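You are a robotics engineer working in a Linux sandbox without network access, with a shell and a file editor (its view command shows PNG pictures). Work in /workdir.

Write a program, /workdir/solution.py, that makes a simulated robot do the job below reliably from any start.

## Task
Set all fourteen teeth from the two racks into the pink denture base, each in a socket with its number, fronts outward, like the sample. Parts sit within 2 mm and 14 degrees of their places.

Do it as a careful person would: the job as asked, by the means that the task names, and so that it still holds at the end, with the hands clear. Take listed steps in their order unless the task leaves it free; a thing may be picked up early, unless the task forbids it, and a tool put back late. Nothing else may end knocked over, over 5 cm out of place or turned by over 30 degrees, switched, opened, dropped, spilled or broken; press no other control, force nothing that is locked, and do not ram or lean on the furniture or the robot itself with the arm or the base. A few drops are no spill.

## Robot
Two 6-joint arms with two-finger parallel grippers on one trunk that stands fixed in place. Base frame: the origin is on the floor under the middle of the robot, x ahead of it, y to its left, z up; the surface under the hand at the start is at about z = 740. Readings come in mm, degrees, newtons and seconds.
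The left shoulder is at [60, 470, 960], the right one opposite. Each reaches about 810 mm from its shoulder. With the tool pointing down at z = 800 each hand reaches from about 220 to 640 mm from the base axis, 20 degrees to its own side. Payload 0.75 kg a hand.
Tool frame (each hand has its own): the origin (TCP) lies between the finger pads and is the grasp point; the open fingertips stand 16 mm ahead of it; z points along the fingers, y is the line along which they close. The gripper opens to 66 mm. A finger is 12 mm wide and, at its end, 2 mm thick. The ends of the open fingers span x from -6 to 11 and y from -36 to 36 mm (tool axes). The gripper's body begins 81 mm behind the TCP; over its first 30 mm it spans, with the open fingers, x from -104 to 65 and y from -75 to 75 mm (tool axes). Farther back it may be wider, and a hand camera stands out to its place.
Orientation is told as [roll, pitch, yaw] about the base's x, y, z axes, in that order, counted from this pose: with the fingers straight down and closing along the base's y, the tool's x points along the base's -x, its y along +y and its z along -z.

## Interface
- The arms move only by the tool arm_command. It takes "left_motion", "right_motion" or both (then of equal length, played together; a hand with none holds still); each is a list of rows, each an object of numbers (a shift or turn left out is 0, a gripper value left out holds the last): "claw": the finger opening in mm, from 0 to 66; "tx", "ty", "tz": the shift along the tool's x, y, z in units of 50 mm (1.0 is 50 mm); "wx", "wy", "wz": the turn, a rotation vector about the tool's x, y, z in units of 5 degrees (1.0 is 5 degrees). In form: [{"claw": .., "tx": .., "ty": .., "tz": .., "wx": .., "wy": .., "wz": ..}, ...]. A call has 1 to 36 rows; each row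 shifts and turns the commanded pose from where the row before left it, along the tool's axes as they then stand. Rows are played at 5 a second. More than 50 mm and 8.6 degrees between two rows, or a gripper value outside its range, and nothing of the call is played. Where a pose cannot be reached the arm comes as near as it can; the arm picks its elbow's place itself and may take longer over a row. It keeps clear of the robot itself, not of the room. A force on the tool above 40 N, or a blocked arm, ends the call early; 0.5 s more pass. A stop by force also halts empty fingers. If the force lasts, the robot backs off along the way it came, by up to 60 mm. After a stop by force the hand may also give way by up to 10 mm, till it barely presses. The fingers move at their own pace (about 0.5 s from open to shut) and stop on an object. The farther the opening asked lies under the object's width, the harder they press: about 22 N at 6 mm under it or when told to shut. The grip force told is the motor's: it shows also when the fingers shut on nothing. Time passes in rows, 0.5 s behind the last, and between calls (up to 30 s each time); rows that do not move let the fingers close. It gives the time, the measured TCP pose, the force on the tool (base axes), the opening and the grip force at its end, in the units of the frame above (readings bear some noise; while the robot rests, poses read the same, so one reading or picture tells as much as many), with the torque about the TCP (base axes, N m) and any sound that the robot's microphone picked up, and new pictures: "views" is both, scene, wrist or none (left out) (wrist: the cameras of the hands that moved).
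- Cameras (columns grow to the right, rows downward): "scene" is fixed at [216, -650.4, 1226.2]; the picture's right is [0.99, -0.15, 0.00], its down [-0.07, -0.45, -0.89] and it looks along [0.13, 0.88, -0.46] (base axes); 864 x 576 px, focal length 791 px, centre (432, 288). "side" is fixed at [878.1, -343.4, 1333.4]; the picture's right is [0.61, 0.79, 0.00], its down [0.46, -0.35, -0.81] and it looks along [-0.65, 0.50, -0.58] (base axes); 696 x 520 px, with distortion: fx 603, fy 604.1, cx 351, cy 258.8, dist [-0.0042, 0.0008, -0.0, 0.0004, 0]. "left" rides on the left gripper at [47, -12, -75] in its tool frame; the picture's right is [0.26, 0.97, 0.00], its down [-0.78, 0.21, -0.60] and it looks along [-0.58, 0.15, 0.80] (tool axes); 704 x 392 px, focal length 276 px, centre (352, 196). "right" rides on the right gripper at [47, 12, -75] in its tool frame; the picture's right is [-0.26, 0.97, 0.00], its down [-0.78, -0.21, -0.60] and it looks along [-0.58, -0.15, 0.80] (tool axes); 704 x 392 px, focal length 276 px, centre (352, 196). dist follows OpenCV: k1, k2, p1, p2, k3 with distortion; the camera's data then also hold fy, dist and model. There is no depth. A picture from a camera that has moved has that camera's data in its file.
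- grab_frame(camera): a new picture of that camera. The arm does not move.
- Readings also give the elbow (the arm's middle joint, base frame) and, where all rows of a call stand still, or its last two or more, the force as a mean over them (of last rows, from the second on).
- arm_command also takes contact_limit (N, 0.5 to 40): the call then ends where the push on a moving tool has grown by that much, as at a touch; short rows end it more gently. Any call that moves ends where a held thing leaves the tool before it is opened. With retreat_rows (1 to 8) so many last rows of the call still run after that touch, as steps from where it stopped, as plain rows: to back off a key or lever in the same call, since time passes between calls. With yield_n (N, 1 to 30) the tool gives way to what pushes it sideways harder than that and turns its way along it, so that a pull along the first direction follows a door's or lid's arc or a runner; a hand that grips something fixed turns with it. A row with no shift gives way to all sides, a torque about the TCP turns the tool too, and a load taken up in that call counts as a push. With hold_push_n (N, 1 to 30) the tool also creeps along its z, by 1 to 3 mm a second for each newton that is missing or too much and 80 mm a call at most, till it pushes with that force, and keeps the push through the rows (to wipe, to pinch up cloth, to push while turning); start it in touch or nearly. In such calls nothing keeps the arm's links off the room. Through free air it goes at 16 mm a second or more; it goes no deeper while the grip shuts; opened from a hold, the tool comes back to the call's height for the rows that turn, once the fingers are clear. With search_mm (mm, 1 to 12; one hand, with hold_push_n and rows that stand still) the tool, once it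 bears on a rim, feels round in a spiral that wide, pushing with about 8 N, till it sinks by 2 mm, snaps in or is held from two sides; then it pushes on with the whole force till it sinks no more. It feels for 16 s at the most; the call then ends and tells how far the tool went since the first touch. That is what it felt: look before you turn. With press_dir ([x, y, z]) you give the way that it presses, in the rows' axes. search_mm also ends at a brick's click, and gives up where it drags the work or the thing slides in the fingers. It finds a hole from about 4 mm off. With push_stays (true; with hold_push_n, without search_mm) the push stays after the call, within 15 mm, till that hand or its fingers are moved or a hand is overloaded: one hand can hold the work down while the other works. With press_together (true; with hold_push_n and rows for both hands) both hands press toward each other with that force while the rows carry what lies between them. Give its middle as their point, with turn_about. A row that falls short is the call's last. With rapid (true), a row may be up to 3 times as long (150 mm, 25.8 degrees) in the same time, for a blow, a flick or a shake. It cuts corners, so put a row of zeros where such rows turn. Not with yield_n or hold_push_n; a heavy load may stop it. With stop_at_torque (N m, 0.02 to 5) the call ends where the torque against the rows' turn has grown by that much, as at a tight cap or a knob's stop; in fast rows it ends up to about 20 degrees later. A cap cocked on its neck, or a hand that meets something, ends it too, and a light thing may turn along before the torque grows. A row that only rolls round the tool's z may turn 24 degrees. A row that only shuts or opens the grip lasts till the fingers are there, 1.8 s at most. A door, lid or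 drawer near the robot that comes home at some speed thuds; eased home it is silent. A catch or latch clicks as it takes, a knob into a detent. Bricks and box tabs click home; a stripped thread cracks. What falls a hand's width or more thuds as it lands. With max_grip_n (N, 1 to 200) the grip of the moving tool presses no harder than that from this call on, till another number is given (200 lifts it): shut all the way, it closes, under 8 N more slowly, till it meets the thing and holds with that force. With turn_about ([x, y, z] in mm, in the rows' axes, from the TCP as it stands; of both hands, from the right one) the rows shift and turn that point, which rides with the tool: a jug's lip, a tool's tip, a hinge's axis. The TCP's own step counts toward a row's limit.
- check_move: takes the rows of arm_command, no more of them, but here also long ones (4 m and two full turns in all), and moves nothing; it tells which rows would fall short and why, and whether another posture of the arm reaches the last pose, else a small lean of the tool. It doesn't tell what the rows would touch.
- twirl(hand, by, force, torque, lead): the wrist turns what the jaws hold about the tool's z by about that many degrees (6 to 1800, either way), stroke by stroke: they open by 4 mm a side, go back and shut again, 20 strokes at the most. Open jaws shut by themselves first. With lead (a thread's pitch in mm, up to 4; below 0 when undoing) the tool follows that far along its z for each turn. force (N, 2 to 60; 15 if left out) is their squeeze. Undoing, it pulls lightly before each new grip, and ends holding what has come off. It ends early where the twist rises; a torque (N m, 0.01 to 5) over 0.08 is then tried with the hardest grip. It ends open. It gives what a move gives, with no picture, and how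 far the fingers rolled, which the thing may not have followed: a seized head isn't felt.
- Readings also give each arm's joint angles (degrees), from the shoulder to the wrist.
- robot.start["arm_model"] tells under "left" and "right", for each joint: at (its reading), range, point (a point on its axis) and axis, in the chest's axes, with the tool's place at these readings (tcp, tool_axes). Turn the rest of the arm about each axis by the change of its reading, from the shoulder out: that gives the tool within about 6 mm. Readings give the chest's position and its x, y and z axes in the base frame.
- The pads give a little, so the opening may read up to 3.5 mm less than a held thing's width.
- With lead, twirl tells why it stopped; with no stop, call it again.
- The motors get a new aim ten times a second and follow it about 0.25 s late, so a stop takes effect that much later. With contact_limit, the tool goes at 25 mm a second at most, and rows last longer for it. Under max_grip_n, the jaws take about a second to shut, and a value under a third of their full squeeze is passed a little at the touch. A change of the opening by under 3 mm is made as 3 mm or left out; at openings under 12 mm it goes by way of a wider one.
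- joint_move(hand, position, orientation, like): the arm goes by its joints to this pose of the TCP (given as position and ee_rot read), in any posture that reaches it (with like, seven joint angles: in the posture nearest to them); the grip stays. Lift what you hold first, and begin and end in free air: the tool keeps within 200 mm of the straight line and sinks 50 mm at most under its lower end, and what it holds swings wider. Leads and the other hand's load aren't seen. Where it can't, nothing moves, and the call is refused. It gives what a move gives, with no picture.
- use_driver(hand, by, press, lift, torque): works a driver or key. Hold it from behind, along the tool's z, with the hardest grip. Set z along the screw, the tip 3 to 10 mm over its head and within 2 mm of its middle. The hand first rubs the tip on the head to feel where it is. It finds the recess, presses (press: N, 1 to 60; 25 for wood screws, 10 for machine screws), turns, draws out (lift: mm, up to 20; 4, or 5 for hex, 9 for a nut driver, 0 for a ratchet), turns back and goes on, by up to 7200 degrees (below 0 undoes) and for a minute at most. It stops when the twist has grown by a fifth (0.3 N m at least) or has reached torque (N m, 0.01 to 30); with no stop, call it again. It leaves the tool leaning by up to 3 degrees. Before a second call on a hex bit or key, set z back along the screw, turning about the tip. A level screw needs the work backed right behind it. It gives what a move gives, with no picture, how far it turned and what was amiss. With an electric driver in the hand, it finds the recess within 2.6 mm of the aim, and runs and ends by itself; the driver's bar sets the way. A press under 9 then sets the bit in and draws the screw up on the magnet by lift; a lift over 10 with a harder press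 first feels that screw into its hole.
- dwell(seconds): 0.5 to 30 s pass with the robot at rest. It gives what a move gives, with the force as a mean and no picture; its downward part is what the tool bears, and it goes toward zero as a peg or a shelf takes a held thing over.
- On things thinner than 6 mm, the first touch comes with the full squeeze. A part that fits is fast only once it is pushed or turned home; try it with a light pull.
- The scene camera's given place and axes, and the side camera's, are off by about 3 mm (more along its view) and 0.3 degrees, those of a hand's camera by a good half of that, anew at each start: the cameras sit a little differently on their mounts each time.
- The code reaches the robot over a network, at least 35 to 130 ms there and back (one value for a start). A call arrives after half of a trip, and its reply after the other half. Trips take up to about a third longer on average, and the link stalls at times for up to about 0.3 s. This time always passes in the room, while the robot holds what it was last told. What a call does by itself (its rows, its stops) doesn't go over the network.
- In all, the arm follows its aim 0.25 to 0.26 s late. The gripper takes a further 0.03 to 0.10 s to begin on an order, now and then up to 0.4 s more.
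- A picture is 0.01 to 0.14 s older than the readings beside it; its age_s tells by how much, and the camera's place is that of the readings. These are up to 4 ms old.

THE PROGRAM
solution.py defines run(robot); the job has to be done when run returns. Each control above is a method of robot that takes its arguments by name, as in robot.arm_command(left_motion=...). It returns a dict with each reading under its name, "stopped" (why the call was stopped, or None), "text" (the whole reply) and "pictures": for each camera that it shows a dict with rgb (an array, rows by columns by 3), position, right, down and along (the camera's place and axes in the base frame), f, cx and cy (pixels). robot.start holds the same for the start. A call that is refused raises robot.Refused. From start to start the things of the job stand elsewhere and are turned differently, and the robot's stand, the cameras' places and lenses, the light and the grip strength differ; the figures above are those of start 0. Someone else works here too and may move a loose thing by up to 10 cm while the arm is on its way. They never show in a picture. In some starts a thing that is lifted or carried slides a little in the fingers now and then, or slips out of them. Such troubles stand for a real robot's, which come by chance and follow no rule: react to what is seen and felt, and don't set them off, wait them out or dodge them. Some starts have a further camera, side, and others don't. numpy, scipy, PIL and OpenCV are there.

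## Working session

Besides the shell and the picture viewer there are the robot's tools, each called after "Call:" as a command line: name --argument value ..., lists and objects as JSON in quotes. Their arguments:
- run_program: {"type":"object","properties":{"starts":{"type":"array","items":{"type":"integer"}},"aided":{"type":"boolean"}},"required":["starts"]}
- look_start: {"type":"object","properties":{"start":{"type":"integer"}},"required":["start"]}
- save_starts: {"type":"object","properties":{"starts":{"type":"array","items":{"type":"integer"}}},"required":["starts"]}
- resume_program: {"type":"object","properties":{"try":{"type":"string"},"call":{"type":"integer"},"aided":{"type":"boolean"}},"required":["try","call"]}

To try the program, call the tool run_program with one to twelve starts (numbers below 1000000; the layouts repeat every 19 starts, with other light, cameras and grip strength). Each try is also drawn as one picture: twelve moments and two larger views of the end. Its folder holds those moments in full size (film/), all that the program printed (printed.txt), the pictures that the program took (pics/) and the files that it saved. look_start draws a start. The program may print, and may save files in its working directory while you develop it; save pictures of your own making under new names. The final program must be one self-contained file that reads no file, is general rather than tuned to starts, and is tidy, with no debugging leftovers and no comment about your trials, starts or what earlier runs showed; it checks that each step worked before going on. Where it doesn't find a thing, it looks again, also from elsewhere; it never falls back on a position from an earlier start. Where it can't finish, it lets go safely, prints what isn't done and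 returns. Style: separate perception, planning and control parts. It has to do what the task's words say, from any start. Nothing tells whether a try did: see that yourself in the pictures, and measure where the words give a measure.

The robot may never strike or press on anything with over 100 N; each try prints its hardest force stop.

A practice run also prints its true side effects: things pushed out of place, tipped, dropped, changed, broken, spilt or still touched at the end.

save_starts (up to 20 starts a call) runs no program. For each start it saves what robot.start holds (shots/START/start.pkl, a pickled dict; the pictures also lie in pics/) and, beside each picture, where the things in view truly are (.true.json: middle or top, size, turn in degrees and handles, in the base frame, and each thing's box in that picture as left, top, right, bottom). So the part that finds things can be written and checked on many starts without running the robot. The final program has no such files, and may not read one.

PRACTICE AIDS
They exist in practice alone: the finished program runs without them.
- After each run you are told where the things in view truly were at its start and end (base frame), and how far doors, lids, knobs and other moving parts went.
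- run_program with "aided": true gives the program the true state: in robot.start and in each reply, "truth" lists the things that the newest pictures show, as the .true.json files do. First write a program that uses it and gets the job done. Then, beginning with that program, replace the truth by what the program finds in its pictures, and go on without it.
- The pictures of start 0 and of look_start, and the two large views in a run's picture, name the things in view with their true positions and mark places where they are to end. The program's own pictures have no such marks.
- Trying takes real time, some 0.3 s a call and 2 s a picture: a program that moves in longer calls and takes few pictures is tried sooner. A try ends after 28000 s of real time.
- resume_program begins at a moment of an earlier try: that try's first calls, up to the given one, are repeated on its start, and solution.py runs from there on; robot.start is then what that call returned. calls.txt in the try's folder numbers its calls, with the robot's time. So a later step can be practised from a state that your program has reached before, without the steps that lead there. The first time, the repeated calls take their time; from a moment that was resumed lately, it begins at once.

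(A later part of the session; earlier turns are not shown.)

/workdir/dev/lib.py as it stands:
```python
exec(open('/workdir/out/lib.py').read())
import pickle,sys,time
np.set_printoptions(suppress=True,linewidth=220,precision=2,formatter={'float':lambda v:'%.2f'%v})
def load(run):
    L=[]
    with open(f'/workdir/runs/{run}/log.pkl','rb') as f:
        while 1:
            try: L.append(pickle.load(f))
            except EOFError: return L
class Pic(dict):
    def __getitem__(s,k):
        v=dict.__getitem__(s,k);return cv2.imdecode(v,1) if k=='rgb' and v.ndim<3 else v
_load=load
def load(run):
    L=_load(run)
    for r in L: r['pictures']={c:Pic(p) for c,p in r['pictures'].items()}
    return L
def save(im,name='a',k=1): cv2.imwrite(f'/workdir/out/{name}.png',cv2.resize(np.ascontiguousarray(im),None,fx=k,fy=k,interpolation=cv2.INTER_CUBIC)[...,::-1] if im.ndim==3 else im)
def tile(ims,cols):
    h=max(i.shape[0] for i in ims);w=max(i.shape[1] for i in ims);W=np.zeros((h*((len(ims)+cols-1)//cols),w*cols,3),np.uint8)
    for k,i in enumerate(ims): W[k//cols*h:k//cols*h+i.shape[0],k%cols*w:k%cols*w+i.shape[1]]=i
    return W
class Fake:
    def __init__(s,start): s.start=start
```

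```bash
cd /workdir; ls; ls src dev runs; wc -l src/*.py; cat dev/build.sh; cat dev/wrap.py
```

```text
__pycache__
dev
old
out
pics
runs
shots
solution.py
src
start0
dev:
a1.py
a10.py
a11.py
a2.py
a3.py
a4.py
a5.py
a6.py
a7.py
a8.py
a9.py
a9b.py
arm.py
b1.py
b2.py
b3.py
b4.py
b5.py
b6.py
b7.py
base.py
bb_teeth_fit.py
bs.py
build.sh
c1.py
c2.py
c3.py
closeinst_off.py
d1.py
d2.py
d3.py
d4.py
d5.py
d6.py
d7.py
d8.py
d9.py
e1.py
e2.py
e3.py
e4.py
e5.py
e6.py
f1.py
f2.py
f3.py
f4.py
f5.py
f6.py
f7.py
f8.py
f9.py
f_fit_old.py
fitshape.py
g1.py
g2.py
g3.py
g4.py
g5.py
g6.py
kin.py
kv.py
lib.py
mk.sh
mont.py
relief_off.py
rp.py
showfit.py
summ.py
t1.py
t2.py
teeth.py
v.py
wrap.py

runs:
002_start1
003_start0
004_start0
005_start0
005_start6
005_start7
006_start7
007_start0
008_start0
008_start7
009_start0
009_start12
009_start8
010_start0
010_start14

src:
a_head.py
b_parts.py
bb_teeth.py
c_view.py
d_base.py
e_spot.py
f_fit.py
g_table.py
k_plan.py
m_arm.py
n_survey.py
p_job.py
   158 src/a_head.py
    89 src/b_parts.py
   117 src/bb_teeth.py
   231 src/c_view.py
   130 src/d_base.py
    61 src/e_spot.py
   291 src/f_fit.py
    38 src/g_table.py
   389 src/k_plan.py
   164 src/m_arm.py
    91 src/n_survey.py
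   309 src/p_job.py
  2068 total
#!/bin/bash
# build.sh [dev test file ...]  -> solution.py with logging wrapper;  build.sh final -> clean
cd /workdir
if [ "$1" == final ]; then cat src/*.py | grep -v '#DEV$' > solution.py; else cat src/*.py $(for f in "$@"; do echo dev/$f.py; done) dev/wrap.py > solution.py; fi
cat src/*.py | grep -v '#DEV$' > out/lib.py; python3 -m py_compile solution.py


# ---- development wrapper
import pickle as _pk, sys as _sys, time as _time, traceback as _tb, resource as _rs
np.set_printoptions(suppress=True,linewidth=220,precision=2,formatter={'float':lambda v:'%.1f'%v})
class _Log:
    def __init__(s,r):
        s.r=r;s.start=r.start;s.Refused=r.Refused;s.f=open('log.pkl','wb');s.k=open('keep.pkl','wb');s.n=0;s.t=0;s.truth=[];s.put('start',{},r.start)
    def put(s,name,kw,rep):
        d={k:v for k,v in rep.items()};d['pictures']={c:dict(p,rgb=cv2.imencode('.png',np.asarray(p['rgb']))[1]) for c,p in (rep.get('pictures') or {}).items()};d['call']=name;d['kw']=kw
        for p in (rep.get('pictures') or {}).values(): p['n']=s.n
        s.t=rep.get('time',s.t)
        if rep.get('truth'): s.truth=rep['truth']
        _pk.dump(d,s.f);s.f.flush()
        if rep.get('stopped') or 'reach' in rep.get('text','') or 'sound' in rep.get('text',''): print('#%d'%s.n,'STOP',rep.get('stopped'),[l for l in rep['text'].split('\n') if 'reach' in l or 'sound' in l],flush=True)
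    def __getattr__(s,name):
        def call(**kw):
            rep=getattr(s.r,name)(**kw);s.n+=1;s.put(name,kw,rep);return rep
        return call
_run=run;_vi=View.__init__
def _init(s,p,*a): _vi(s,p,*a);s.n=p.get('n')
View.__init__=_init
def note(*a): print('#%d t%.0f'%(_R.n,_R.t),*a,flush=True)
def true_of(p,rel=False):
    T=[t for t in _R.truth if t['name'] in SHAPES]
    if not T: return ''
    t=min(T,key=lambda t:length(t['centre']-p));return '| TRUE %s d%s yaw %.0f tilt %.0f'%(t['name'][:7],np.array(t['centre'])-p,t['yaw'],t['tilt'])
def keep(tag,**kw):
    if 'views' in kw: kw['views']=[dict(n=v.n,hand='left' if v.calibration.chain.shoulder[1]>0 else 'right',joints=v.joints,opening=v.opening,cal=(v.calibration.values,v.calibration.nominal_mount)) for v in kw['views']]
    if kw.get('tooth') is not None: m=kw['tooth'];kw['tooth']=dict(vars(m),shape=m.shape.kind)
    _pk.dump(dict(tag=tag,n=_R.n,truth=_R.truth,**kw),_R.k);_R.k.flush()
def run(robot):
    global _R
    old=_sys.stdout;_sys.stdout=open('out.txt','w');t0=_time.time();c0=_time.process_time();_R=_Log(robot)
    try: _run(_R)
    except Exception: print(_tb.format_exc())
    finally:
        print('wall %.0f cpu %.0f mem %.0f'%(_time.time()-t0,_time.process_time()-c0,_rs.getrusage(0).ru_maxrss/1000));_sys.stdout.close();_sys.stdout=old;print(''.join(open('out.txt').readlines()[-3:])[-300:])
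```

```bash
cd /workdir; cat src/p_job.py
```

```text
# ======================================================================================
# Control: the job
# ======================================================================================

class Job:
    """Finds the teeth and sets them one by one, checking each step and recovering from what goes wrong."""

    MOST_STEPS = 110
    MOST_SEARCHES = 12

    def __init__(self, robot):
        self.arms = [Arm(robot, hand) for hand in ('left', 'right')]
        self.bench = self.planner = None
        self.arm = self.arms[0]     # the arm at work; the other is parked
        self.carrying = None        # the move of the tooth in the hand, with its hold as measured
        self.decoys = []            # ivory spots that proved not to be teeth
        self.searches = 0

    def use(self, arm):
        if arm is not self.arm:
            self.arm.park()
        self.arm = arm

    def use_nearest(self, place):
        """Take the arm nearest to a place, unless the one at work is nearly as near."""
        self.use(min(self.arms, key=lambda arm: gap(arm.chain.shoulder, place) - 25 * (arm is self.arm)))

    # ---- Finding the teeth

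    def missing_kinds(self):
        """One entry for each tooth that is not accounted for."""
        kinds = [socket.kind for socket in SOCKETS if socket not in self.bench.filled]
        for tooth in self.bench.loose + ([self.carrying.tooth] if self.carrying else []):
            if tooth.shape.kind in kinds:
                kinds.remove(tooth.shape.kind)
        return kinds

    def examine(self, place, kinds=tuple(SHAPES)):
        """Look closely at a place; a tooth recognised there joins the loose ones and is returned with its views."""
        self.use_nearest(place)
        views, tooth = [], None
        for joints in islice(viewpoints(self.arm, place, Ground(self.bench)), 6):
            self.arm.travel(joints, opening=40, look=True)
            views.append(self.arm.view())
            spot = locate_spot(views, place, 14)
            if len(views) >= 3:
                if spot is None:
                    break
                matches, unexplained = recognise(views, spot, kinds)
                tooth = matches[0] if unexplained < 0.3 else None
                note('examined', matches[0].shape.kind, matches[0].middle, 'yaw %.0f tilt %.0f' % (yaw_of(matches[0].frame), tilt_of(matches[0].frame)), len(views), 'u %.2f lead %.2f' % (unexplained, lead_of(matches)), spot, true_of(matches[0].middle))  #DEV
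                if unexplained > 0.5 or (tooth and lead_of(matches) > 1.25):
                    break
        keep('examine', views=views, place=place, tooth=tooth)  #DEV
        for view in views:
            view.forget()
        if tooth is None:
            self.decoys.append(place)
            return None, views
        self.bench.loose = [other for other in self.bench.loose if length(other.middle - tooth.middle) > 4] + [tooth]
        if tilt_of(tooth.frame) < 10:
            self.bench.places.append(tooth.frame[:3, 3])
        return tooth, views

    def examine_spots(self, seen):
        """Examine the ivory spots of some views, the surest first, till no tooth is missing."""
        marks, votes, chances, _ = gather_spots(seen, 8)
        marks, found = list(marks[np.argsort(-votes / (chances + 1.5))[:np.sum(votes > 0.2 * chances)]]), []
        while marks and self.missing_kinds():
            surest = marks[:len(self.missing_kinds())]
            place = marks.pop(int(np.argmin([gap(mark, self.arm.tool[:3, 3]) for mark in surest])))
            if all(gap(place, other) > 11 for other in self.decoys + [tooth.middle for tooth in self.bench.loose]):
                found.append(self.examine(place))
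        return [(tooth, views) for tooth, views in found if tooth]

    def prepare(self):
        """Calibrate, map the table and recognise the teeth, which then serve to calibrate more finely."""
        for arm in self.arms:
            arm.jump(arm.parked)
        evidence, seen = look_round(self.arms)
        self.bench = Bench(evidence.base, *map_table([view for view, _ in seen]))
        self.planner = Planner(self.arms, self.bench)
        note('base', evidence.base[:3, 3], yaw_of(evidence.base))  #DEV
        found = [(tooth, views) for tooth, views in self.examine_spots(seen) if tilt_of(tooth.frame) < 10]
        for tooth, views in found:
            evidence.add_mark(tooth.middle, (TABLE_Z + tooth.shape.height / 2, 0.1), views,
                              [view.project(tooth.middle) + offset for view, offset in zip(views, tooth.offsets)])
        evidence.calibrate()
        self.bench.base = evidence.base
        for (tooth, _), mark in zip(found[::-1], evidence.marks[::-1]):
            tooth.expected = shift(*mark - tooth.middle) @ tooth.expected
        note('base', evidence.base[:3, 3], yaw_of(evidence.base), 'missing', self.missing_kinds())  #DEV
        keep('bench', racks=self.bench.racks, things=self.bench.things, base=evidence.base)  #DEV

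    def search(self):
        """Look over the base and the table for teeth that are not accounted for."""
        self.searches += 1
        self.inspect(self.bench.filled, 3)
        for arm in sorted(self.arms, key=lambda arm: arm is not self.arm):
            if self.missing_kinds():
                self.use(arm)
                self.examine_spots([(view, ivory_spots(view)) for view in survey(arm, (0, 100, -100)[self.searches % 3])])

    # ---- The base

    def sight(self, view, others=()):
        """The base's pose in a view, found anew if it is no longer where it was."""
        base, agreeing = fit_base(view, self.bench.base, (1.5, 1.5, 0.7, 0.1, 0.1, 0.5), filled=self.bench.filled, others=others)
        note('sight', agreeing, step_of(inverse(self.bench.base) @ base))  #DEV
        return base

    def inspect(self, sockets, looks):
        """Look at the base from several sides; sockets whose teeth do not sit right count as empty again."""
        sightings = []
        self.use_nearest(self.bench.base[:3, 3])
        for joints in islice(viewpoints(self.arm, self.bench.base[:3, 3], Ground(self.bench), 125), looks):
            self.arm.travel(joints, opening=40, look=True)
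            view = self.arm.view()
            sightings.append((view, self.sight(view)))
        keep('inspect', views=[view for view, _ in sightings], bases=[base for _, base in sightings], filled=[socket.name for socket in self.bench.filled])  #DEV
        wrong = []
        for socket in sockets:
            match, unexplained = fit_seat(sightings, socket, self.bench.filled)
            note('seat', socket.name, 'u %.2f' % unexplained, match.change, true_of(carry(self.bench.base @ socket.seat, (0, 0, 8))))  #DEV
            if unexplained > 0.36 or match.change[2] > 2.5:
                wrong.append(socket)
        self.bench.filled = [socket for socket in self.bench.filled if socket not in wrong]
        return not wrong

    # ---- Handling a tooth

    def confirm(self, tooth):
        """A loose tooth as the hand now sees it."""
        view = self.arm.view()
        match, unexplained = look_again(view, tooth)
        note('confirm', 'u %.2f' % unexplained, match.change)  #DEV
        keep('confirm', views=[view], tooth=match)  #DEV
        if unexplained > 0.5:
            self.bench.loose.remove(tooth)
            raise Trouble(f'the {tooth.shape.kind} is no longer where it was')
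        tooth.expected, tooth.change = match.frame, np.zeros(6)

    def measure(self, view):
        """Update the hold of the tooth in the hand."""
        hold = self.carrying.hold
        spread = (0.7, 0.3, 0.5, 2, 2, 4) if hold.blind else (0.8, 0.35, 0.6, 8, 10, 6)
        match, unexplained = fit_in_hand(view, hold.shape, inverse(hold.tool), spread)
        note('in hand', 'u %.2f' % unexplained, match.change, 'tip', match.frame[:3, 3] - match.expected[:3, 3], 'w', view.opening, 'tilt %.0f' % tilt_of(view.tool @ match.frame), true_of(carry(view.tool @ match.frame, (0, 0, hold.shape.height / 2)), True))  #DEV
        keep('hand', views=[view], tooth=match)  #DEV
        if unexplained < 0.4:
            self.carrying.hold = Hold(hold.shape, inverse(match.frame), view.opening + PAD_GIVE)

    def take(self, move):
        """Pick a loose tooth up."""
        arm, tooth, hold = move.arm, move.tooth, move.hold
        note('-----', tooth.shape.kind, tooth.middle, 'for', move.socket.name, arm.hand, 'lean %.0f skew %.0f' % (hold.lean, hold.skew), 'rolling' * bool(hold.rolling), 'w %.1f' % hold.width)  #DEV
        self.use(arm)
        self.bench.failures.append(tooth.frame @ hold.tool)
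        arm.travel(arm.calibration.solve(shift(0, 0, 45) @ tooth.frame @ hold.tool), opening=hold.approach)
        arm.glide(shift(0, 0, 13) @ tooth.frame @ hold.tool, 12, look=True)
        self.confirm(tooth)
        arm.glide(tooth.frame @ hold.tool, 5)
        errors = arm.settle(GRIP_POINT, carry(tooth.frame @ hold.tool, GRIP_POINT), 0.6, 0.6)
        note('settled', np.array(errors))  #DEV
        self.confirm(tooth)
        if max(errors) > 1.6:
            raise Trouble(f'the fingers could not be brought round the {tooth.shape.kind}')
        hold = centred(tooth.shape, (inverse(tooth.frame) @ arm.tool)[None])[0]
        self.bench.loose.remove(tooth)
        arm.grip(0)
        if abs(arm.opening + PAD_GIVE - hold.width) > 2.2:
            arm.grip(move.hold.approach)
            raise Trouble(f'the fingers did not close properly on the {tooth.shape.kind}')
        self.carrying = replace(move, hold=hold)
        arm.rise(30, look=True)
        self.measure(arm.view())
        self.bench.failures.pop()

    def put_down(self, frame):
        """Put the tooth in the hand on the table, and see how it has come to rest."""
        arm, hold = self.arm, self.carrying.hold
        note('put down', frame[:3, 3], 'yaw %.0f tilt %.0f' % (yaw_of(frame), tilt_of(frame)))  #DEV
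        surface = carry(frame, hold.shape.surface)
        foot = carry(inverse(frame @ hold.tool), surface[surface[:, 2].argmin()])
        arm.travel(arm.calibration.solve(shift(0, 0, 45) @ frame @ hold.tool))
        arm.glide(shift(0, 0, 5) @ frame @ hold.tool, 12)
        for _ in range(4):
            if carry(arm.tool, foot)[2] > TABLE_Z + 0.4:
                arm.sink(foot, carry(arm.tool, foot)[2] - TABLE_Z + 1.5)
        place = carry(arm.tool @ inverse(hold.tool), (0, 0, 10))
        note('down', carry(arm.tool, foot), 'tilt %.1f' % tilt_of(arm.tool @ inverse(hold.tool)))  #DEV
        arm.grip(arm.opening + 10)
        self.carrying = None
        arm.rise(40)
        self.examine(place, [hold.shape.kind])

    def set_in(self, mouth):
        """Lower the tooth in the hand into a mouth of its socket and let go; False if it would not enter."""
        arm, bench, socket = self.arm, self.bench, self.carrying.socket
        joints = base_lookout(arm, arm.calibration.solve(bench.base @ mouth @ self.carrying.hold.tool)[5], bench)
        if joints is None:
            return False
        arm.travel(joints, look=True)
        view = arm.view()
        self.measure(view)
        base, hold = self.sight(view), self.carrying.hold
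        tip = inverse(hold.tool)[:3, 3]

        def over(offset):
            return shift(*offset) @ base @ mouth @ hold.tool

        def offset():
            return carry(arm.tool, tip) - (base @ mouth)[:3, 3]

        if strain([arm], over(15 * UP))[0] == np.inf:
            return False
        arm.travel(arm.calibration.solve(over(24 * UP)))
        arm.glide(over(14 * UP), look=True)
        view = arm.view()
        nearer, agreeing = fit_base(view, base, (0.6, 0.6, 0.3, 0.05, 0.05, 0.1), (2, 1.5), bench.filled,
                                    [(hold.shape, inverse(base) @ arm.tool @ inverse(hold.tool))])
        note('hover', agreeing, step_of(inverse(base) @ nearer), offset())  #DEV
        base = nearer if agreeing >= 40 else base
        keep('hover', views=[view], base=base, held=inverse(hold.tool), socket=socket.name)  #DEV
        room, misses = room_to_sink(hold, mouth, bench.filled), []
        arm.settle(tip, (base @ mouth)[:3, 3] + 14 * UP, 0.9, 3)
        while len(misses) < 7:
            above = next_aim(misses) + 3.2 * arm.slope(tip) - 0.4 * (arm.slope(tip) - UP)
            arm.glide(over(above), 4)
            errors = arm.settle(tip, (base @ mouth)[:3, 3] + above, 0.35, 1.3, arm.slope(tip))
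            start = offset()  #DEV
            arm.sink(tip, offset()[2] + 5.5)
            note('sunk', np.array(errors), start, '->', offset(), 'room %.1f' % room, arm.opening)  #DEV
            if offset()[2] < -2:
                break
            misses.append(offset())
        else:
            arm.rise(25)
            return False
        if -offset()[2] > room + 0.7 > 3.2:
            arm.glide(over(offset() * [1, 1, 0] - room * UP), 3)
        keep('deep', views=[arm.view()], base=base, held=inverse(hold.tool), socket=socket.name)  #DEV
        arm.grip(arm.opening + RELEASE)
        note('released', offset())  #DEV
        self.carrying = None
        bench.filled.append(socket)
        arm.rise(26, 7)
        if not self.inspect([socket], 2):
            raise Trouble(f'the tooth does not sit right in socket {socket.name}')
        return True

    def deliver(self):
        """Bring the tooth in the hand to its socket, or else to a place where it can be taken better."""
        for straight_on in (True, True, False):
            mouth, rest = self.planner.destination(self.carrying, straight_on)
            if rest is not None:
                return self.put_down(rest)
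            if mouth is not None and self.set_in(mouth):
                return None
        return self.put_down(self.carrying.tooth.frame)

    def withdraw(self):
        """Bring the arm at work back into free air after some trouble."""
        if self.carrying and self.arm.opening < 1.5:
            self.carrying = None
        for step in (partial(self.arm.rise, 40), self.arm.park):
            with suppress(Trouble):
                step()

    # ---- The whole

    def step(self):
        """Do the next thing; False when there is nothing more to do."""
        if self.carrying:
            self.deliver()
        elif len(self.bench.filled) == len(SOCKETS):
            return not self.inspect(SOCKETS, 4)
        elif self.missing_kinds() and self.searches < self.MOST_SEARCHES and self.lost:
            self.lost = False
            self.search()
        else:
            move = self.planner.next_move() if self.bench.loose else None
            if move is not None:
                self.take(move)
            elif self.searches < 3:
                self.search()
            else:
                return False
        return True

    def work(self):
        self.prepare()
        self.lost = True
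        for _ in range(self.MOST_STEPS):
            try:
                if not self.step():
                    break
            except Trouble as trouble:
                note('TROUBLE', trouble)  #DEV
                print(f'Recovering: {trouble}.')
                self.lost = True
                self.withdraw()


def run(robot):
    job = Job(robot)
    job.work()
    job.arm.park()
    print('Not set:', [socket.name for socket in SOCKETS if socket not in job.bench.filled])
```

```bash
cd /workdir; cat src/a_head.py src/b_parts.py src/c_view.py
```

```text
"""Set fourteen teeth into the numbered sockets of the pink denture base.

Each arm first calibrates its joints and hand camera against its own fingers, the base and
the teeth.  Every tooth is then recognised by fitting shape models to close views, taken by
the crown, measured again in the fingers, lowered into its socket and checked there.

Units are millimetres and degrees.  A pose is a 4 x 4 matrix; most helpers also take stacks of them.
"""
from contextlib import suppress
from copy import copy
from dataclasses import dataclass, field, replace
from functools import cached_property, partial
from itertools import islice

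import cv2
import numpy as np
from scipy import ndimage
from scipy.optimize import least_squares, linear_sum_assignment
from scipy.spatial.transform import Rotation

# ======================================================================================
# Geometry
# ======================================================================================

UP = np.array([0.0, 0.0, 1.0])


def pose(rotation=np.eye(3), position=(0, 0, 0)):
    count = np.broadcast_shapes(np.shape(rotation)[:-2], np.shape(position)[:-1])
    result = np.zeros(count + (4, 4))
    result[..., :3, :3], result[..., :3, 3], result[..., 3, 3] = rotation, position, 1
    return result


def shift(x, y, z):
    return pose(position=(x, y, z))


def turn(axis, degrees):
    """The pose of a turn about 'x', 'y' or 'z'."""
    angle = np.radians(degrees)
    a, b = {'x': (1, 2), 'y': (2, 0), 'z': (0, 1)}[axis]
    result = np.tile(np.eye(4), np.shape(angle) + (1, 1))
    result[..., a, a] = result[..., b, b] = np.cos(angle)
    result[..., b, a] = np.sin(angle)
    result[..., a, b] = -np.sin(angle)
    return result


def motion(step):
    """The pose of a shift step[:3] with the rotation vector step[3:]."""
    return pose(cv2.Rodrigues(np.radians(np.asarray(step[3:], float)))[0], step[:3])


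def step_of(change):
    """The inverse of motion()."""
    return np.r_[change[:3, 3], Rotation.from_matrix(change[:3, :3]).as_rotvec(degrees=True)]


def inverse(frame):
    return pose(frame[..., :3, :3].swapaxes(-1, -2), -(frame[..., None, :3, 3] @ frame[..., :3, :3])[..., 0, :])


def carry(frame, points):
    """Points given in a frame, seen from outside it."""
    origin = frame[..., :3, 3] if np.ndim(points) == 1 else frame[..., None, :3, 3]
    return np.asarray(points) @ frame[..., :3, :3].swapaxes(-1, -2) + origin


def standing(x, y, z, yaw):
    return shift(x, y, z) @ turn('z', yaw)


def heading(vector):
    return np.degrees(np.arctan2(vector[..., 1], vector[..., 0]))


def yaw_of(frame):
    return heading(frame[..., :2, 0] + frame[..., 1::-1, 1] * [1, -1])


def tilt_of(frame):
    return np.degrees(np.arccos(np.clip(frame[..., 2, 2], -1, 1)))


def wrap(degrees):
    return (degrees + 180) % 360 - 180


def length(vectors):
    return np.linalg.norm(vectors, axis=-1)


def unit(vectors):
    return vectors / np.maximum(length(vectors), 1e-9)[..., None]


def gap(a, b):
    """The level distance between two points."""
    return length(np.asarray(a)[..., :2] - np.asarray(b)[..., :2])


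FINGERS_DOWN = turn('y', 180)


class Chain:
    """One arm's links.  Joints: azimuth, shoulder, elbow, forearm roll, wrist pitch, spin."""

    AXES = 'zyyzyz'
    LOWEST = np.array([-120, -70, 20, -100, 16, -169])      # a little inside the joints' stops
    HIGHEST = np.array([120, 78, 150, 100, 120, 169])

    def __init__(self, model, chest):
        points = np.array(model['point'])
        shoulder, elbow, wrist = points[1], points[3], points[5]
        self.shoulder = shoulder + chest
        self.upper, self.fore = length(elbow - shoulder), length(wrist - elbow)
        self.hand = length(np.array(model['tcp']) - wrist)

    def frames(self, joints):
        """The frames behind the six joints, then the tool's; joints may be an array of rows."""
        frame, frames = shift(*self.shoulder), []
        for index, link in enumerate((0, self.upper, self.fore, 0, 0, self.hand)):
            frames.append(frame @ turn(self.AXES[index], joints[..., index]))
            frame = frames[-1] @ shift(0, 0, link)
        return frames + [frame]

    def tool(self, joints):
        return self.frames(joints)[-1]

    def jacobian(self, joints, point):
        """How far a point of the tool moves for each degree of each joint: (..., joint, xyz)."""
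        *frames, tool = self.frames(joints)
        place = tool[..., :3, :3] @ point + tool[..., :3, 3]
        swings = [np.cross(frame[..., :3, 'xyz'.index(axis)], place - frame[..., :3, 3])
                  for frame, axis in zip(frames, self.AXES)]
        return np.radians(np.stack(swings, axis=-2))

    def levers(self, joints):
        """The lever of the gripper's weight about each joint."""
        return -np.degrees(self.jacobian(joints, np.array([0.0, 0.0, -100.0]))[..., 2])

    def solve(self, tool):
        """The joints for a tool pose; beyond reach, those of the stretched arm."""
        wrist = tool[..., :3, 3] - self.hand * tool[..., :3, 2] - self.shoulder
        cosine = (length(wrist) ** 2 - self.upper ** 2 - self.fore ** 2) / (2 * self.upper * self.fore)
        elbow = np.arccos(np.clip(cosine, -1, 1))
        shoulder = (np.arctan2(length(wrist[..., :2]), wrist[..., 2])
                    - np.arctan2(self.fore * np.sin(elbow), self.upper + self.fore * np.cos(elbow)))
        azimuth, shoulder, elbow = heading(wrist), np.degrees(shoulder), np.degrees(elbow)
        rest = turn('y', -shoulder - elbow) @ turn('z', -azimuth) @ tool
        return np.stack([azimuth, shoulder, elbow, heading(rest[..., :, 2]), tilt_of(rest),
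                         heading(rest[..., 2, :2] * [-1, 1])], -1)

    def allows(self, joints):
        return np.all((joints > self.LOWEST) & (joints < self.HIGHEST), axis=-1)


# ======================================================================================
# Shapes of the parts
# ======================================================================================

TABLE_Z = 740.0
RIM_Z = TABLE_Z + 64.5      # the level of the sockets' rims
BASE_RADIUS = 50.0
PALATE_DEPTH = 9.5          # below the rims; the plate round the gum is lower still
RACK_Z = TABLE_Z + 13
SOCKET_DEPTH = 7.4
ROOT_LENGTH = 8.0

# One side of the arch, sockets 1 to 7, in the base's frame (origin level with the rims,
# front toward -y): x, y, yaw, depth, width at the front and at the back, kind of tooth.
SOCKET_TABLE = (
    (4.36, -23.98, 11.8, 5.66, 6.45, 3.73, 'central incisor'),
    (11.60, -21.02, 33.0, 4.99, 5.01, 2.95, 'lateral incisor'),
    (17.04, -16.00, 51.1, 6.22, 5.55, 3.45, 'canine'),
    (21.05, -9.55, 63.5, 6.83, 4.31, 4.31, 'premolar'),
    (23.89, -2.76, 70.9, 6.83, 4.31, 4.31, 'premolar'),
    (26.12, 5.82, 79.5, 8.05, 7.10, 7.10, 'molar'),
    (27.36, 16.11, 85.6, 8.05, 7.10, 7.10, 'molar'),
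)
GUM_WIDTH = 13.5
GUM_END = (27.5, 23.0)

# One finger, in the tool's frame with y counted from its gripping edge: three corners of the
# tip, then the same three edges further back.
FINGER = np.array([[9.21, 0.0, 15.71], [9.21, 1.54, 15.71], [-0.68, 0.0, 15.71],
                   [14.62, 2.31, -10.0], [14.62, 11.98, -10.0], [-9.48, 2.31, -10.0]])
FINGERTIP = np.array([4.3, 0.0, 15.7])      # the middle between the two tips
GRIP_POINT = FINGERTIP - (0, 0, 1.5)
WIDE_OPEN = 66.0
PAD_GIVE = 1.2      # by how much the opening reads less than a held tooth's width


def finger_corners(opening, side):
    return (FINGER + [0, opening / 2, 0]) * [1, side, 1]


def outline_fingers():
    """Points all over the outside of the shut fingers, and the side that each is on."""
    heights = np.array([15.7, 13, 10, 6, 0, -10, -20, -33, -46, -62])
    sections = [np.interp(-heights, (-15.7, 10, 20, 46, 62), limits) for limits in
                ((-0.7, -9.5, -14, -24, -24), (9.2, 14.6, 18, 26, 26), (0, 2.3, 3, 5, 5), (1.5, 12, 18, 32, 36))]
    rows = np.array([(x, side * y, z, 0, side, 0) for z, low, high, inner, outer in zip(heights, *sections)
                     for x in np.linspace(low, high, 7) for y in (inner, outer) for side in (1, -1)])
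    return rows[:, :3], rows[:, 3:]


FINGER_POINTS, FINGER_SIDES = outline_fingers()
# Points on the undersides of the rest of the gripper: its rail, its camera, and the box at its back.
BODY_POINTS = np.array([(x, y, -68) for x in (-30, -10, 10, 30) for y in np.linspace(-76, 76, 9)]
                       + [(x, y, z) for x, z in ((42, -70), (54, -63), (65, -73), (-55, -110), (-80, -108), (-104, -103))
                          for y in (-23, 0, 23)], float)


def finger_points(opening):
    return FINGER_POINTS + np.asarray(opening)[..., None, None] / 2 * FINGER_SIDES


@dataclass(eq=False)
class Socket:
    name: str
    kind: str
    frame: np.ndarray       # in the base's frame, like the tooth's but level with the rim
    rim: np.ndarray         # four corners, anticlockwise, in the base's frame

    @property
    def seat(self):
        """The pose of a seated tooth in the base's frame."""
        return self.frame @ shift(0, 0, -SOCKET_DEPTH)


def make_sockets():
    """The sockets in their order along the arch."""
    sockets = []
    for side, label in ((-1, 'left'), (1, 'right')):
        for number, (x, y, yaw, depth, front, back, kind) in list(enumerate(SOCKET_TABLE, 1))[::side]:
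            frame = standing(side * x, y, 0, side * yaw)
            rim = np.array([[-front, -depth, 0], [front, -depth, 0], [back, depth, 0], [-back, depth, 0]]) / 2
            sockets.append(Socket(f'{number} {label}', kind, frame, carry(frame, rim)))
    return sockets


SOCKETS = make_sockets()
GUM_LINE = np.array([(-GUM_END[0], GUM_END[1], 0), *(socket.frame[:3, 3] for socket in SOCKETS), (*GUM_END, 0)])


# ======================================================================================
# Perception: cameras and calibration
# ======================================================================================

def camera_pose(picture):
    axes = np.array([picture['right'], picture['down'], picture['along']], float).T
    return pose(Rotation.from_matrix(axes).as_matrix(), picture['position'])


class Calibration:
    """Where the tool and its camera truly are when the motors read certain joint angles."""

    # Expected size of: joint offsets, sag under load, shift and tilt of the shoulder, slip of the camera.
    SPREAD = np.array([2, 2, 2, 4, 4, 4] + [0.5] * 4 + [7, 7, 7, 0.3, 0.3] + [1.5] * 3 + [0.2] * 3, float)

    def __init__(self, chain, mount):
        self.chain, self.nominal_mount = chain, mount
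        self.values = np.zeros(len(self.SPREAD))

    @property
    def mount(self):
        return self.nominal_mount @ motion(self.values[15:])

    @property
    def footing(self):
        return shift(*self.chain.shoulder) @ motion(np.r_[self.values[10:15], 0]) @ shift(*-self.chain.shoulder)

    def joint_errors(self, joints):
        return self.values[:6] + np.r_[0, self.values[6:10], 0] * self.chain.levers(joints) / 500

    def tool(self, joints):
        return self.footing @ self.chain.tool(joints + self.joint_errors(joints))

    def solve(self, tool, rough=False):
        """The readings for a true pose; roughly, with the sag of an arm that reaches far."""
        joints = self.chain.solve(inverse(self.footing) @ tool)
        return joints - self.joint_errors(np.array([0, 70, 35, 0, 55, 0.0]) if rough else joints - self.values[:6])


class View:
    """A picture and the pose of its camera.  A hand's view also knows the arm's state."""

    def __init__(self, picture, calibration=None, joints=None, opening=None):
        self.rgb = np.asarray(picture['rgb'])
        self.focal = picture['f']
        self.centre = np.array([picture['cx'], picture['cy']]) - 0.5
        self.size = np.array(self.rgb.shape[1::-1])
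        self.calibration, self.joints, self.opening = calibration, joints, opening
        self.tool, self.camera = None, camera_pose(picture)
        self.relocate()

    def relocate(self):
        """Take up the calibration as it stands now."""
        if self.calibration:
            self.tool = self.calibration.tool(self.joints)
            self.camera = self.tool @ self.calibration.mount
            self.forget()

    def forget(self):
        """Free the images that were derived from the picture."""
        for name in ('finger_mask', 'colour', 'redness', 'pink', 'yellowness'):
            self.__dict__.pop(name, None)

    def from_frame(self, frame):
        """The same view with another frame for the world."""
        view = copy(self)
        view.camera = inverse(frame) @ self.camera
        return view

    def project(self, points, camera=None):
        camera = self.camera if camera is None else camera
        seen = (np.asarray(points) - camera[:3, 3]) @ camera[:3, :3]
        return self.centre + self.focal * seen[..., :2] / np.maximum(seen[..., 2:], 1e-3)

    def rays(self, pixels):
        slopes = (np.asarray(pixels) - self.centre) / self.focal
        return unit(np.concatenate([slopes, np.ones_like(slopes[..., :1])], -1) @ self.camera[:3, :3].T)

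    def on_level(self, pixels, z):
        """Where the rays of some pixels meet a level plane."""
        rays = self.rays(pixels)
        return self.camera[:3, 3] + rays * (z - self.camera[2, 3]) / np.minimum(rays[..., 2:], -1e-3)

    def scale_at(self, point):
        """Pixels for one millimetre at a point."""
        return self.focal / max((point - self.camera[:3, 3]) @ self.camera[:3, 2], 1.0)

    def shows(self, points, border=4):
        """Whether points are in the picture and not behind the hand's own fingers."""
        pixels = self.project(points)
        inside = np.all((pixels > border) & (pixels < self.size - border - 1), axis=-1)
        column, row = np.moveaxis(np.clip(pixels, 0, self.size - 1).astype(int), -1, 0)
        return inside & ~self.finger_mask[row, column]

    @cached_property
    def finger_mask(self):
        mask = np.zeros(self.rgb.shape[:2], np.uint8)
        for side in (1, -1) if self.calibration else ():
            corners = finger_corners(self.opening, side)
            far_ends = corners[3:] + 1.9 * (corners[3:] - corners[:3])
            outline = self.project(np.vstack([corners, far_ends]), self.calibration.mount)
            cv2.fillConvexPoly(mask, cv2.convexHull(np.round(outline).astype(np.int32)), 1)
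        return cv2.dilate(mask, np.ones((3, 3), np.uint8)) > 0

    @cached_property
    def colour(self):
        """The picture, balanced so that the table is about (1, 1, 1)."""
        pixels = self.rgb[::6, ::6].reshape(-1, 3).astype(np.float32) + 1
        brightness = pixels.sum(1)
        pixels = pixels[brightness >= np.percentile(brightness, 60)]
        return (self.rgb / np.median(pixels, axis=0)).astype(np.float32)

    @cached_property
    def redness(self):
        smooth = cv2.GaussianBlur(self.colour, (0, 0), 0.6)
        return smooth[..., 0] - smooth[..., 1]

    @cached_property
    def pink(self):
        red, green, blue = np.moveaxis(cv2.GaussianBlur(self.colour, (0, 0), 0.8) + 0.03, -1, 0)
        return (red > 1.3 * green) & (blue > 0.93 * green) & (red > 0.12)

    @cached_property
    def yellowness(self):
        smooth = cv2.GaussianBlur(self.colour, (0, 0), 0.8) + 0.04
        return np.log(smooth[..., 1] / smooth[..., 2])


def sample(image, pixels):
    return ndimage.map_coordinates(image, [pixels[..., 1], pixels[..., 0]], order=1, mode='nearest')


def morphed(operation, image, radius):
    disc = cv2.getStructuringElement(cv2.MORPH_ELLIPSE, (2 * radius + 1, 2 * radius + 1))
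    return cv2.morphologyEx(image.astype(np.uint8) if image.dtype == bool else image, operation, disc)


grown, opened, closed = (partial(morphed, operation) for operation in (cv2.MORPH_DILATE, cv2.MORPH_OPEN, cv2.MORPH_CLOSE))


def find_edges(image, pixels, normals, reach, contrast):
    """The steepest rise of an image along each normal: where it is, and whether it is clear."""
    steps = np.arange(-reach - 1, reach + 1.01, 0.25)
    profiles = sample(image, pixels[:, None] + steps[:, None] * normals[:, None])
    rises, steps = profiles[:, 6:] - profiles[:, :-6], steps[3:-3]
    best = np.clip(rises.argmax(1), 1, len(steps) - 2)
    before, peak, after = (rises[np.arange(len(best)), best + offset] for offset in (-1, 0, 1))
    place = steps[best] + 0.25 * np.clip((before - after) / (2 * (before - 2 * peak + after) - 1e-9), -1, 1)
    return pixels + place[:, None] * normals, (peak > contrast) & (best > 1) & (best < len(steps) - 2)


@dataclass
class Edges:
    """Points of a model, and the edges that they were matched with in a view."""
    view: View
    points: np.ndarray
    pixels: np.ndarray
    normals: np.ndarray

    def errors(self, camera):
        """Distances in pixels, given the camera's pose in the model's frame."""
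        return ((self.view.project(self.points, camera) - self.pixels) * self.normals).sum(1)


def finger_edges(view, reach):
    """Match the outline of the fingertips, which are black against whatever lies behind."""
    mount, points, normals = view.calibration.mount, [], []
    for side in (1, -1):
        corners = finger_corners(view.opening, side)
        outline = view.project(corners, mount)
        for a, b in ((1, 4), (0, 2), (2, 5)):
            normal = unit((outline[b] - outline[a])[::-1] * [1, -1])
            normal *= np.sign(normal @ (outline[a] - outline.mean(0)))
            if ((outline - outline[a]) @ normal).max() < 0.01:
                points.append(corners[a] + np.linspace(0.15, 0.75, 5)[:, None] * (corners[b] - corners[a]))
                normals.append(np.tile(normal, (5, 1)))
    points, normals = np.vstack(points), np.vstack(normals)
    grey = cv2.GaussianBlur(view.colour.mean(2), (0, 0), 0.6)
    pixels, clear = find_edges(grey, view.project(points, mount), normals, reach, 0.15)
    return Edges(view, points[clear], pixels[clear], normals[clear])


@dataclass
class Evidence:
    """What the arms are calibrated against."""
    fingers: list = field(default_factory=list)     # Edges of the fingertips
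    rims: list = field(default_factory=list)        # Edges of the sockets
    base: np.ndarray = field(default_factory=lambda: np.eye(4))
    marks: np.ndarray = field(default_factory=lambda: np.zeros((0, 3)))     # points on the teeth
    levels: list = field(default_factory=list)      # for each mark, its height and how sure that is
    spots: list = field(default_factory=list)       # (view, indices of marks, their pixels)

    def add_mark(self, mark, level, views, pixels):
        self.spots += [(view, [len(self.marks)], pixel) for view, pixel in zip(views, pixels)]
        self.marks = np.vstack([self.marks, mark])
        self.levels.append(level)

    def calibrate(self):
        """Adjust the arms' calibrations, the base's pose and the marks to all that was seen."""
        views = list(dict.fromkeys([edges.view for edges in self.fingers + self.rims]
                                   + [view for view, _, _ in self.spots]))
        arms = list(dict.fromkeys(view.calibration for view in views))
        groups = [[view for view in views if view.calibration is arm] for arm in arms]
        free = len(arms) * len(Calibration.SPREAD)
        heights, doubts = np.reshape(self.levels, (-1, 2)).T

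        def unpack(x):
            for arm, values in zip(arms, np.split(x[:free], len(arms))):
                arm.values = values * Calibration.SPREAD
            return (self.base @ standing(x[free], x[free + 1], 0, x[free + 2]),
                    self.marks + x[free + 3:].reshape(-1, 3))

        def cost(x):
            base, marks = unpack(x)
            to_base, cameras, mounts = inverse(base), {}, {arm: arm.mount for arm in arms}
            for arm, group in zip(arms, groups):
                cameras.update(zip(group, arm.tool(np.array([view.joints for view in group])) @ mounts[arm]))
            misfit = np.concatenate(
                [edges.errors(mounts[edges.view.calibration]) / 0.4 for edges in self.fingers]
                + [edges.errors(to_base @ cameras[edges.view]) / 2 for edges in self.rims]
                + [(view.project(marks[which], cameras[view]) - pixels).ravel() / 0.45
                   for view, which, pixels in self.spots])
            return np.r_[misfit / (1 + misfit ** 2 / 4) ** 0.4, x[:free], (marks[:, 2] - heights) / doubts,
                         x[free:] / 50]

        start = np.concatenate([arm.values / Calibration.SPREAD for arm in arms] + [np.zeros(3 + self.marks.size)])
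        self.base, self.marks = unpack(least_squares(cost, start, max_nfev=12).x)
        for view in views:
            view.relocate()
```

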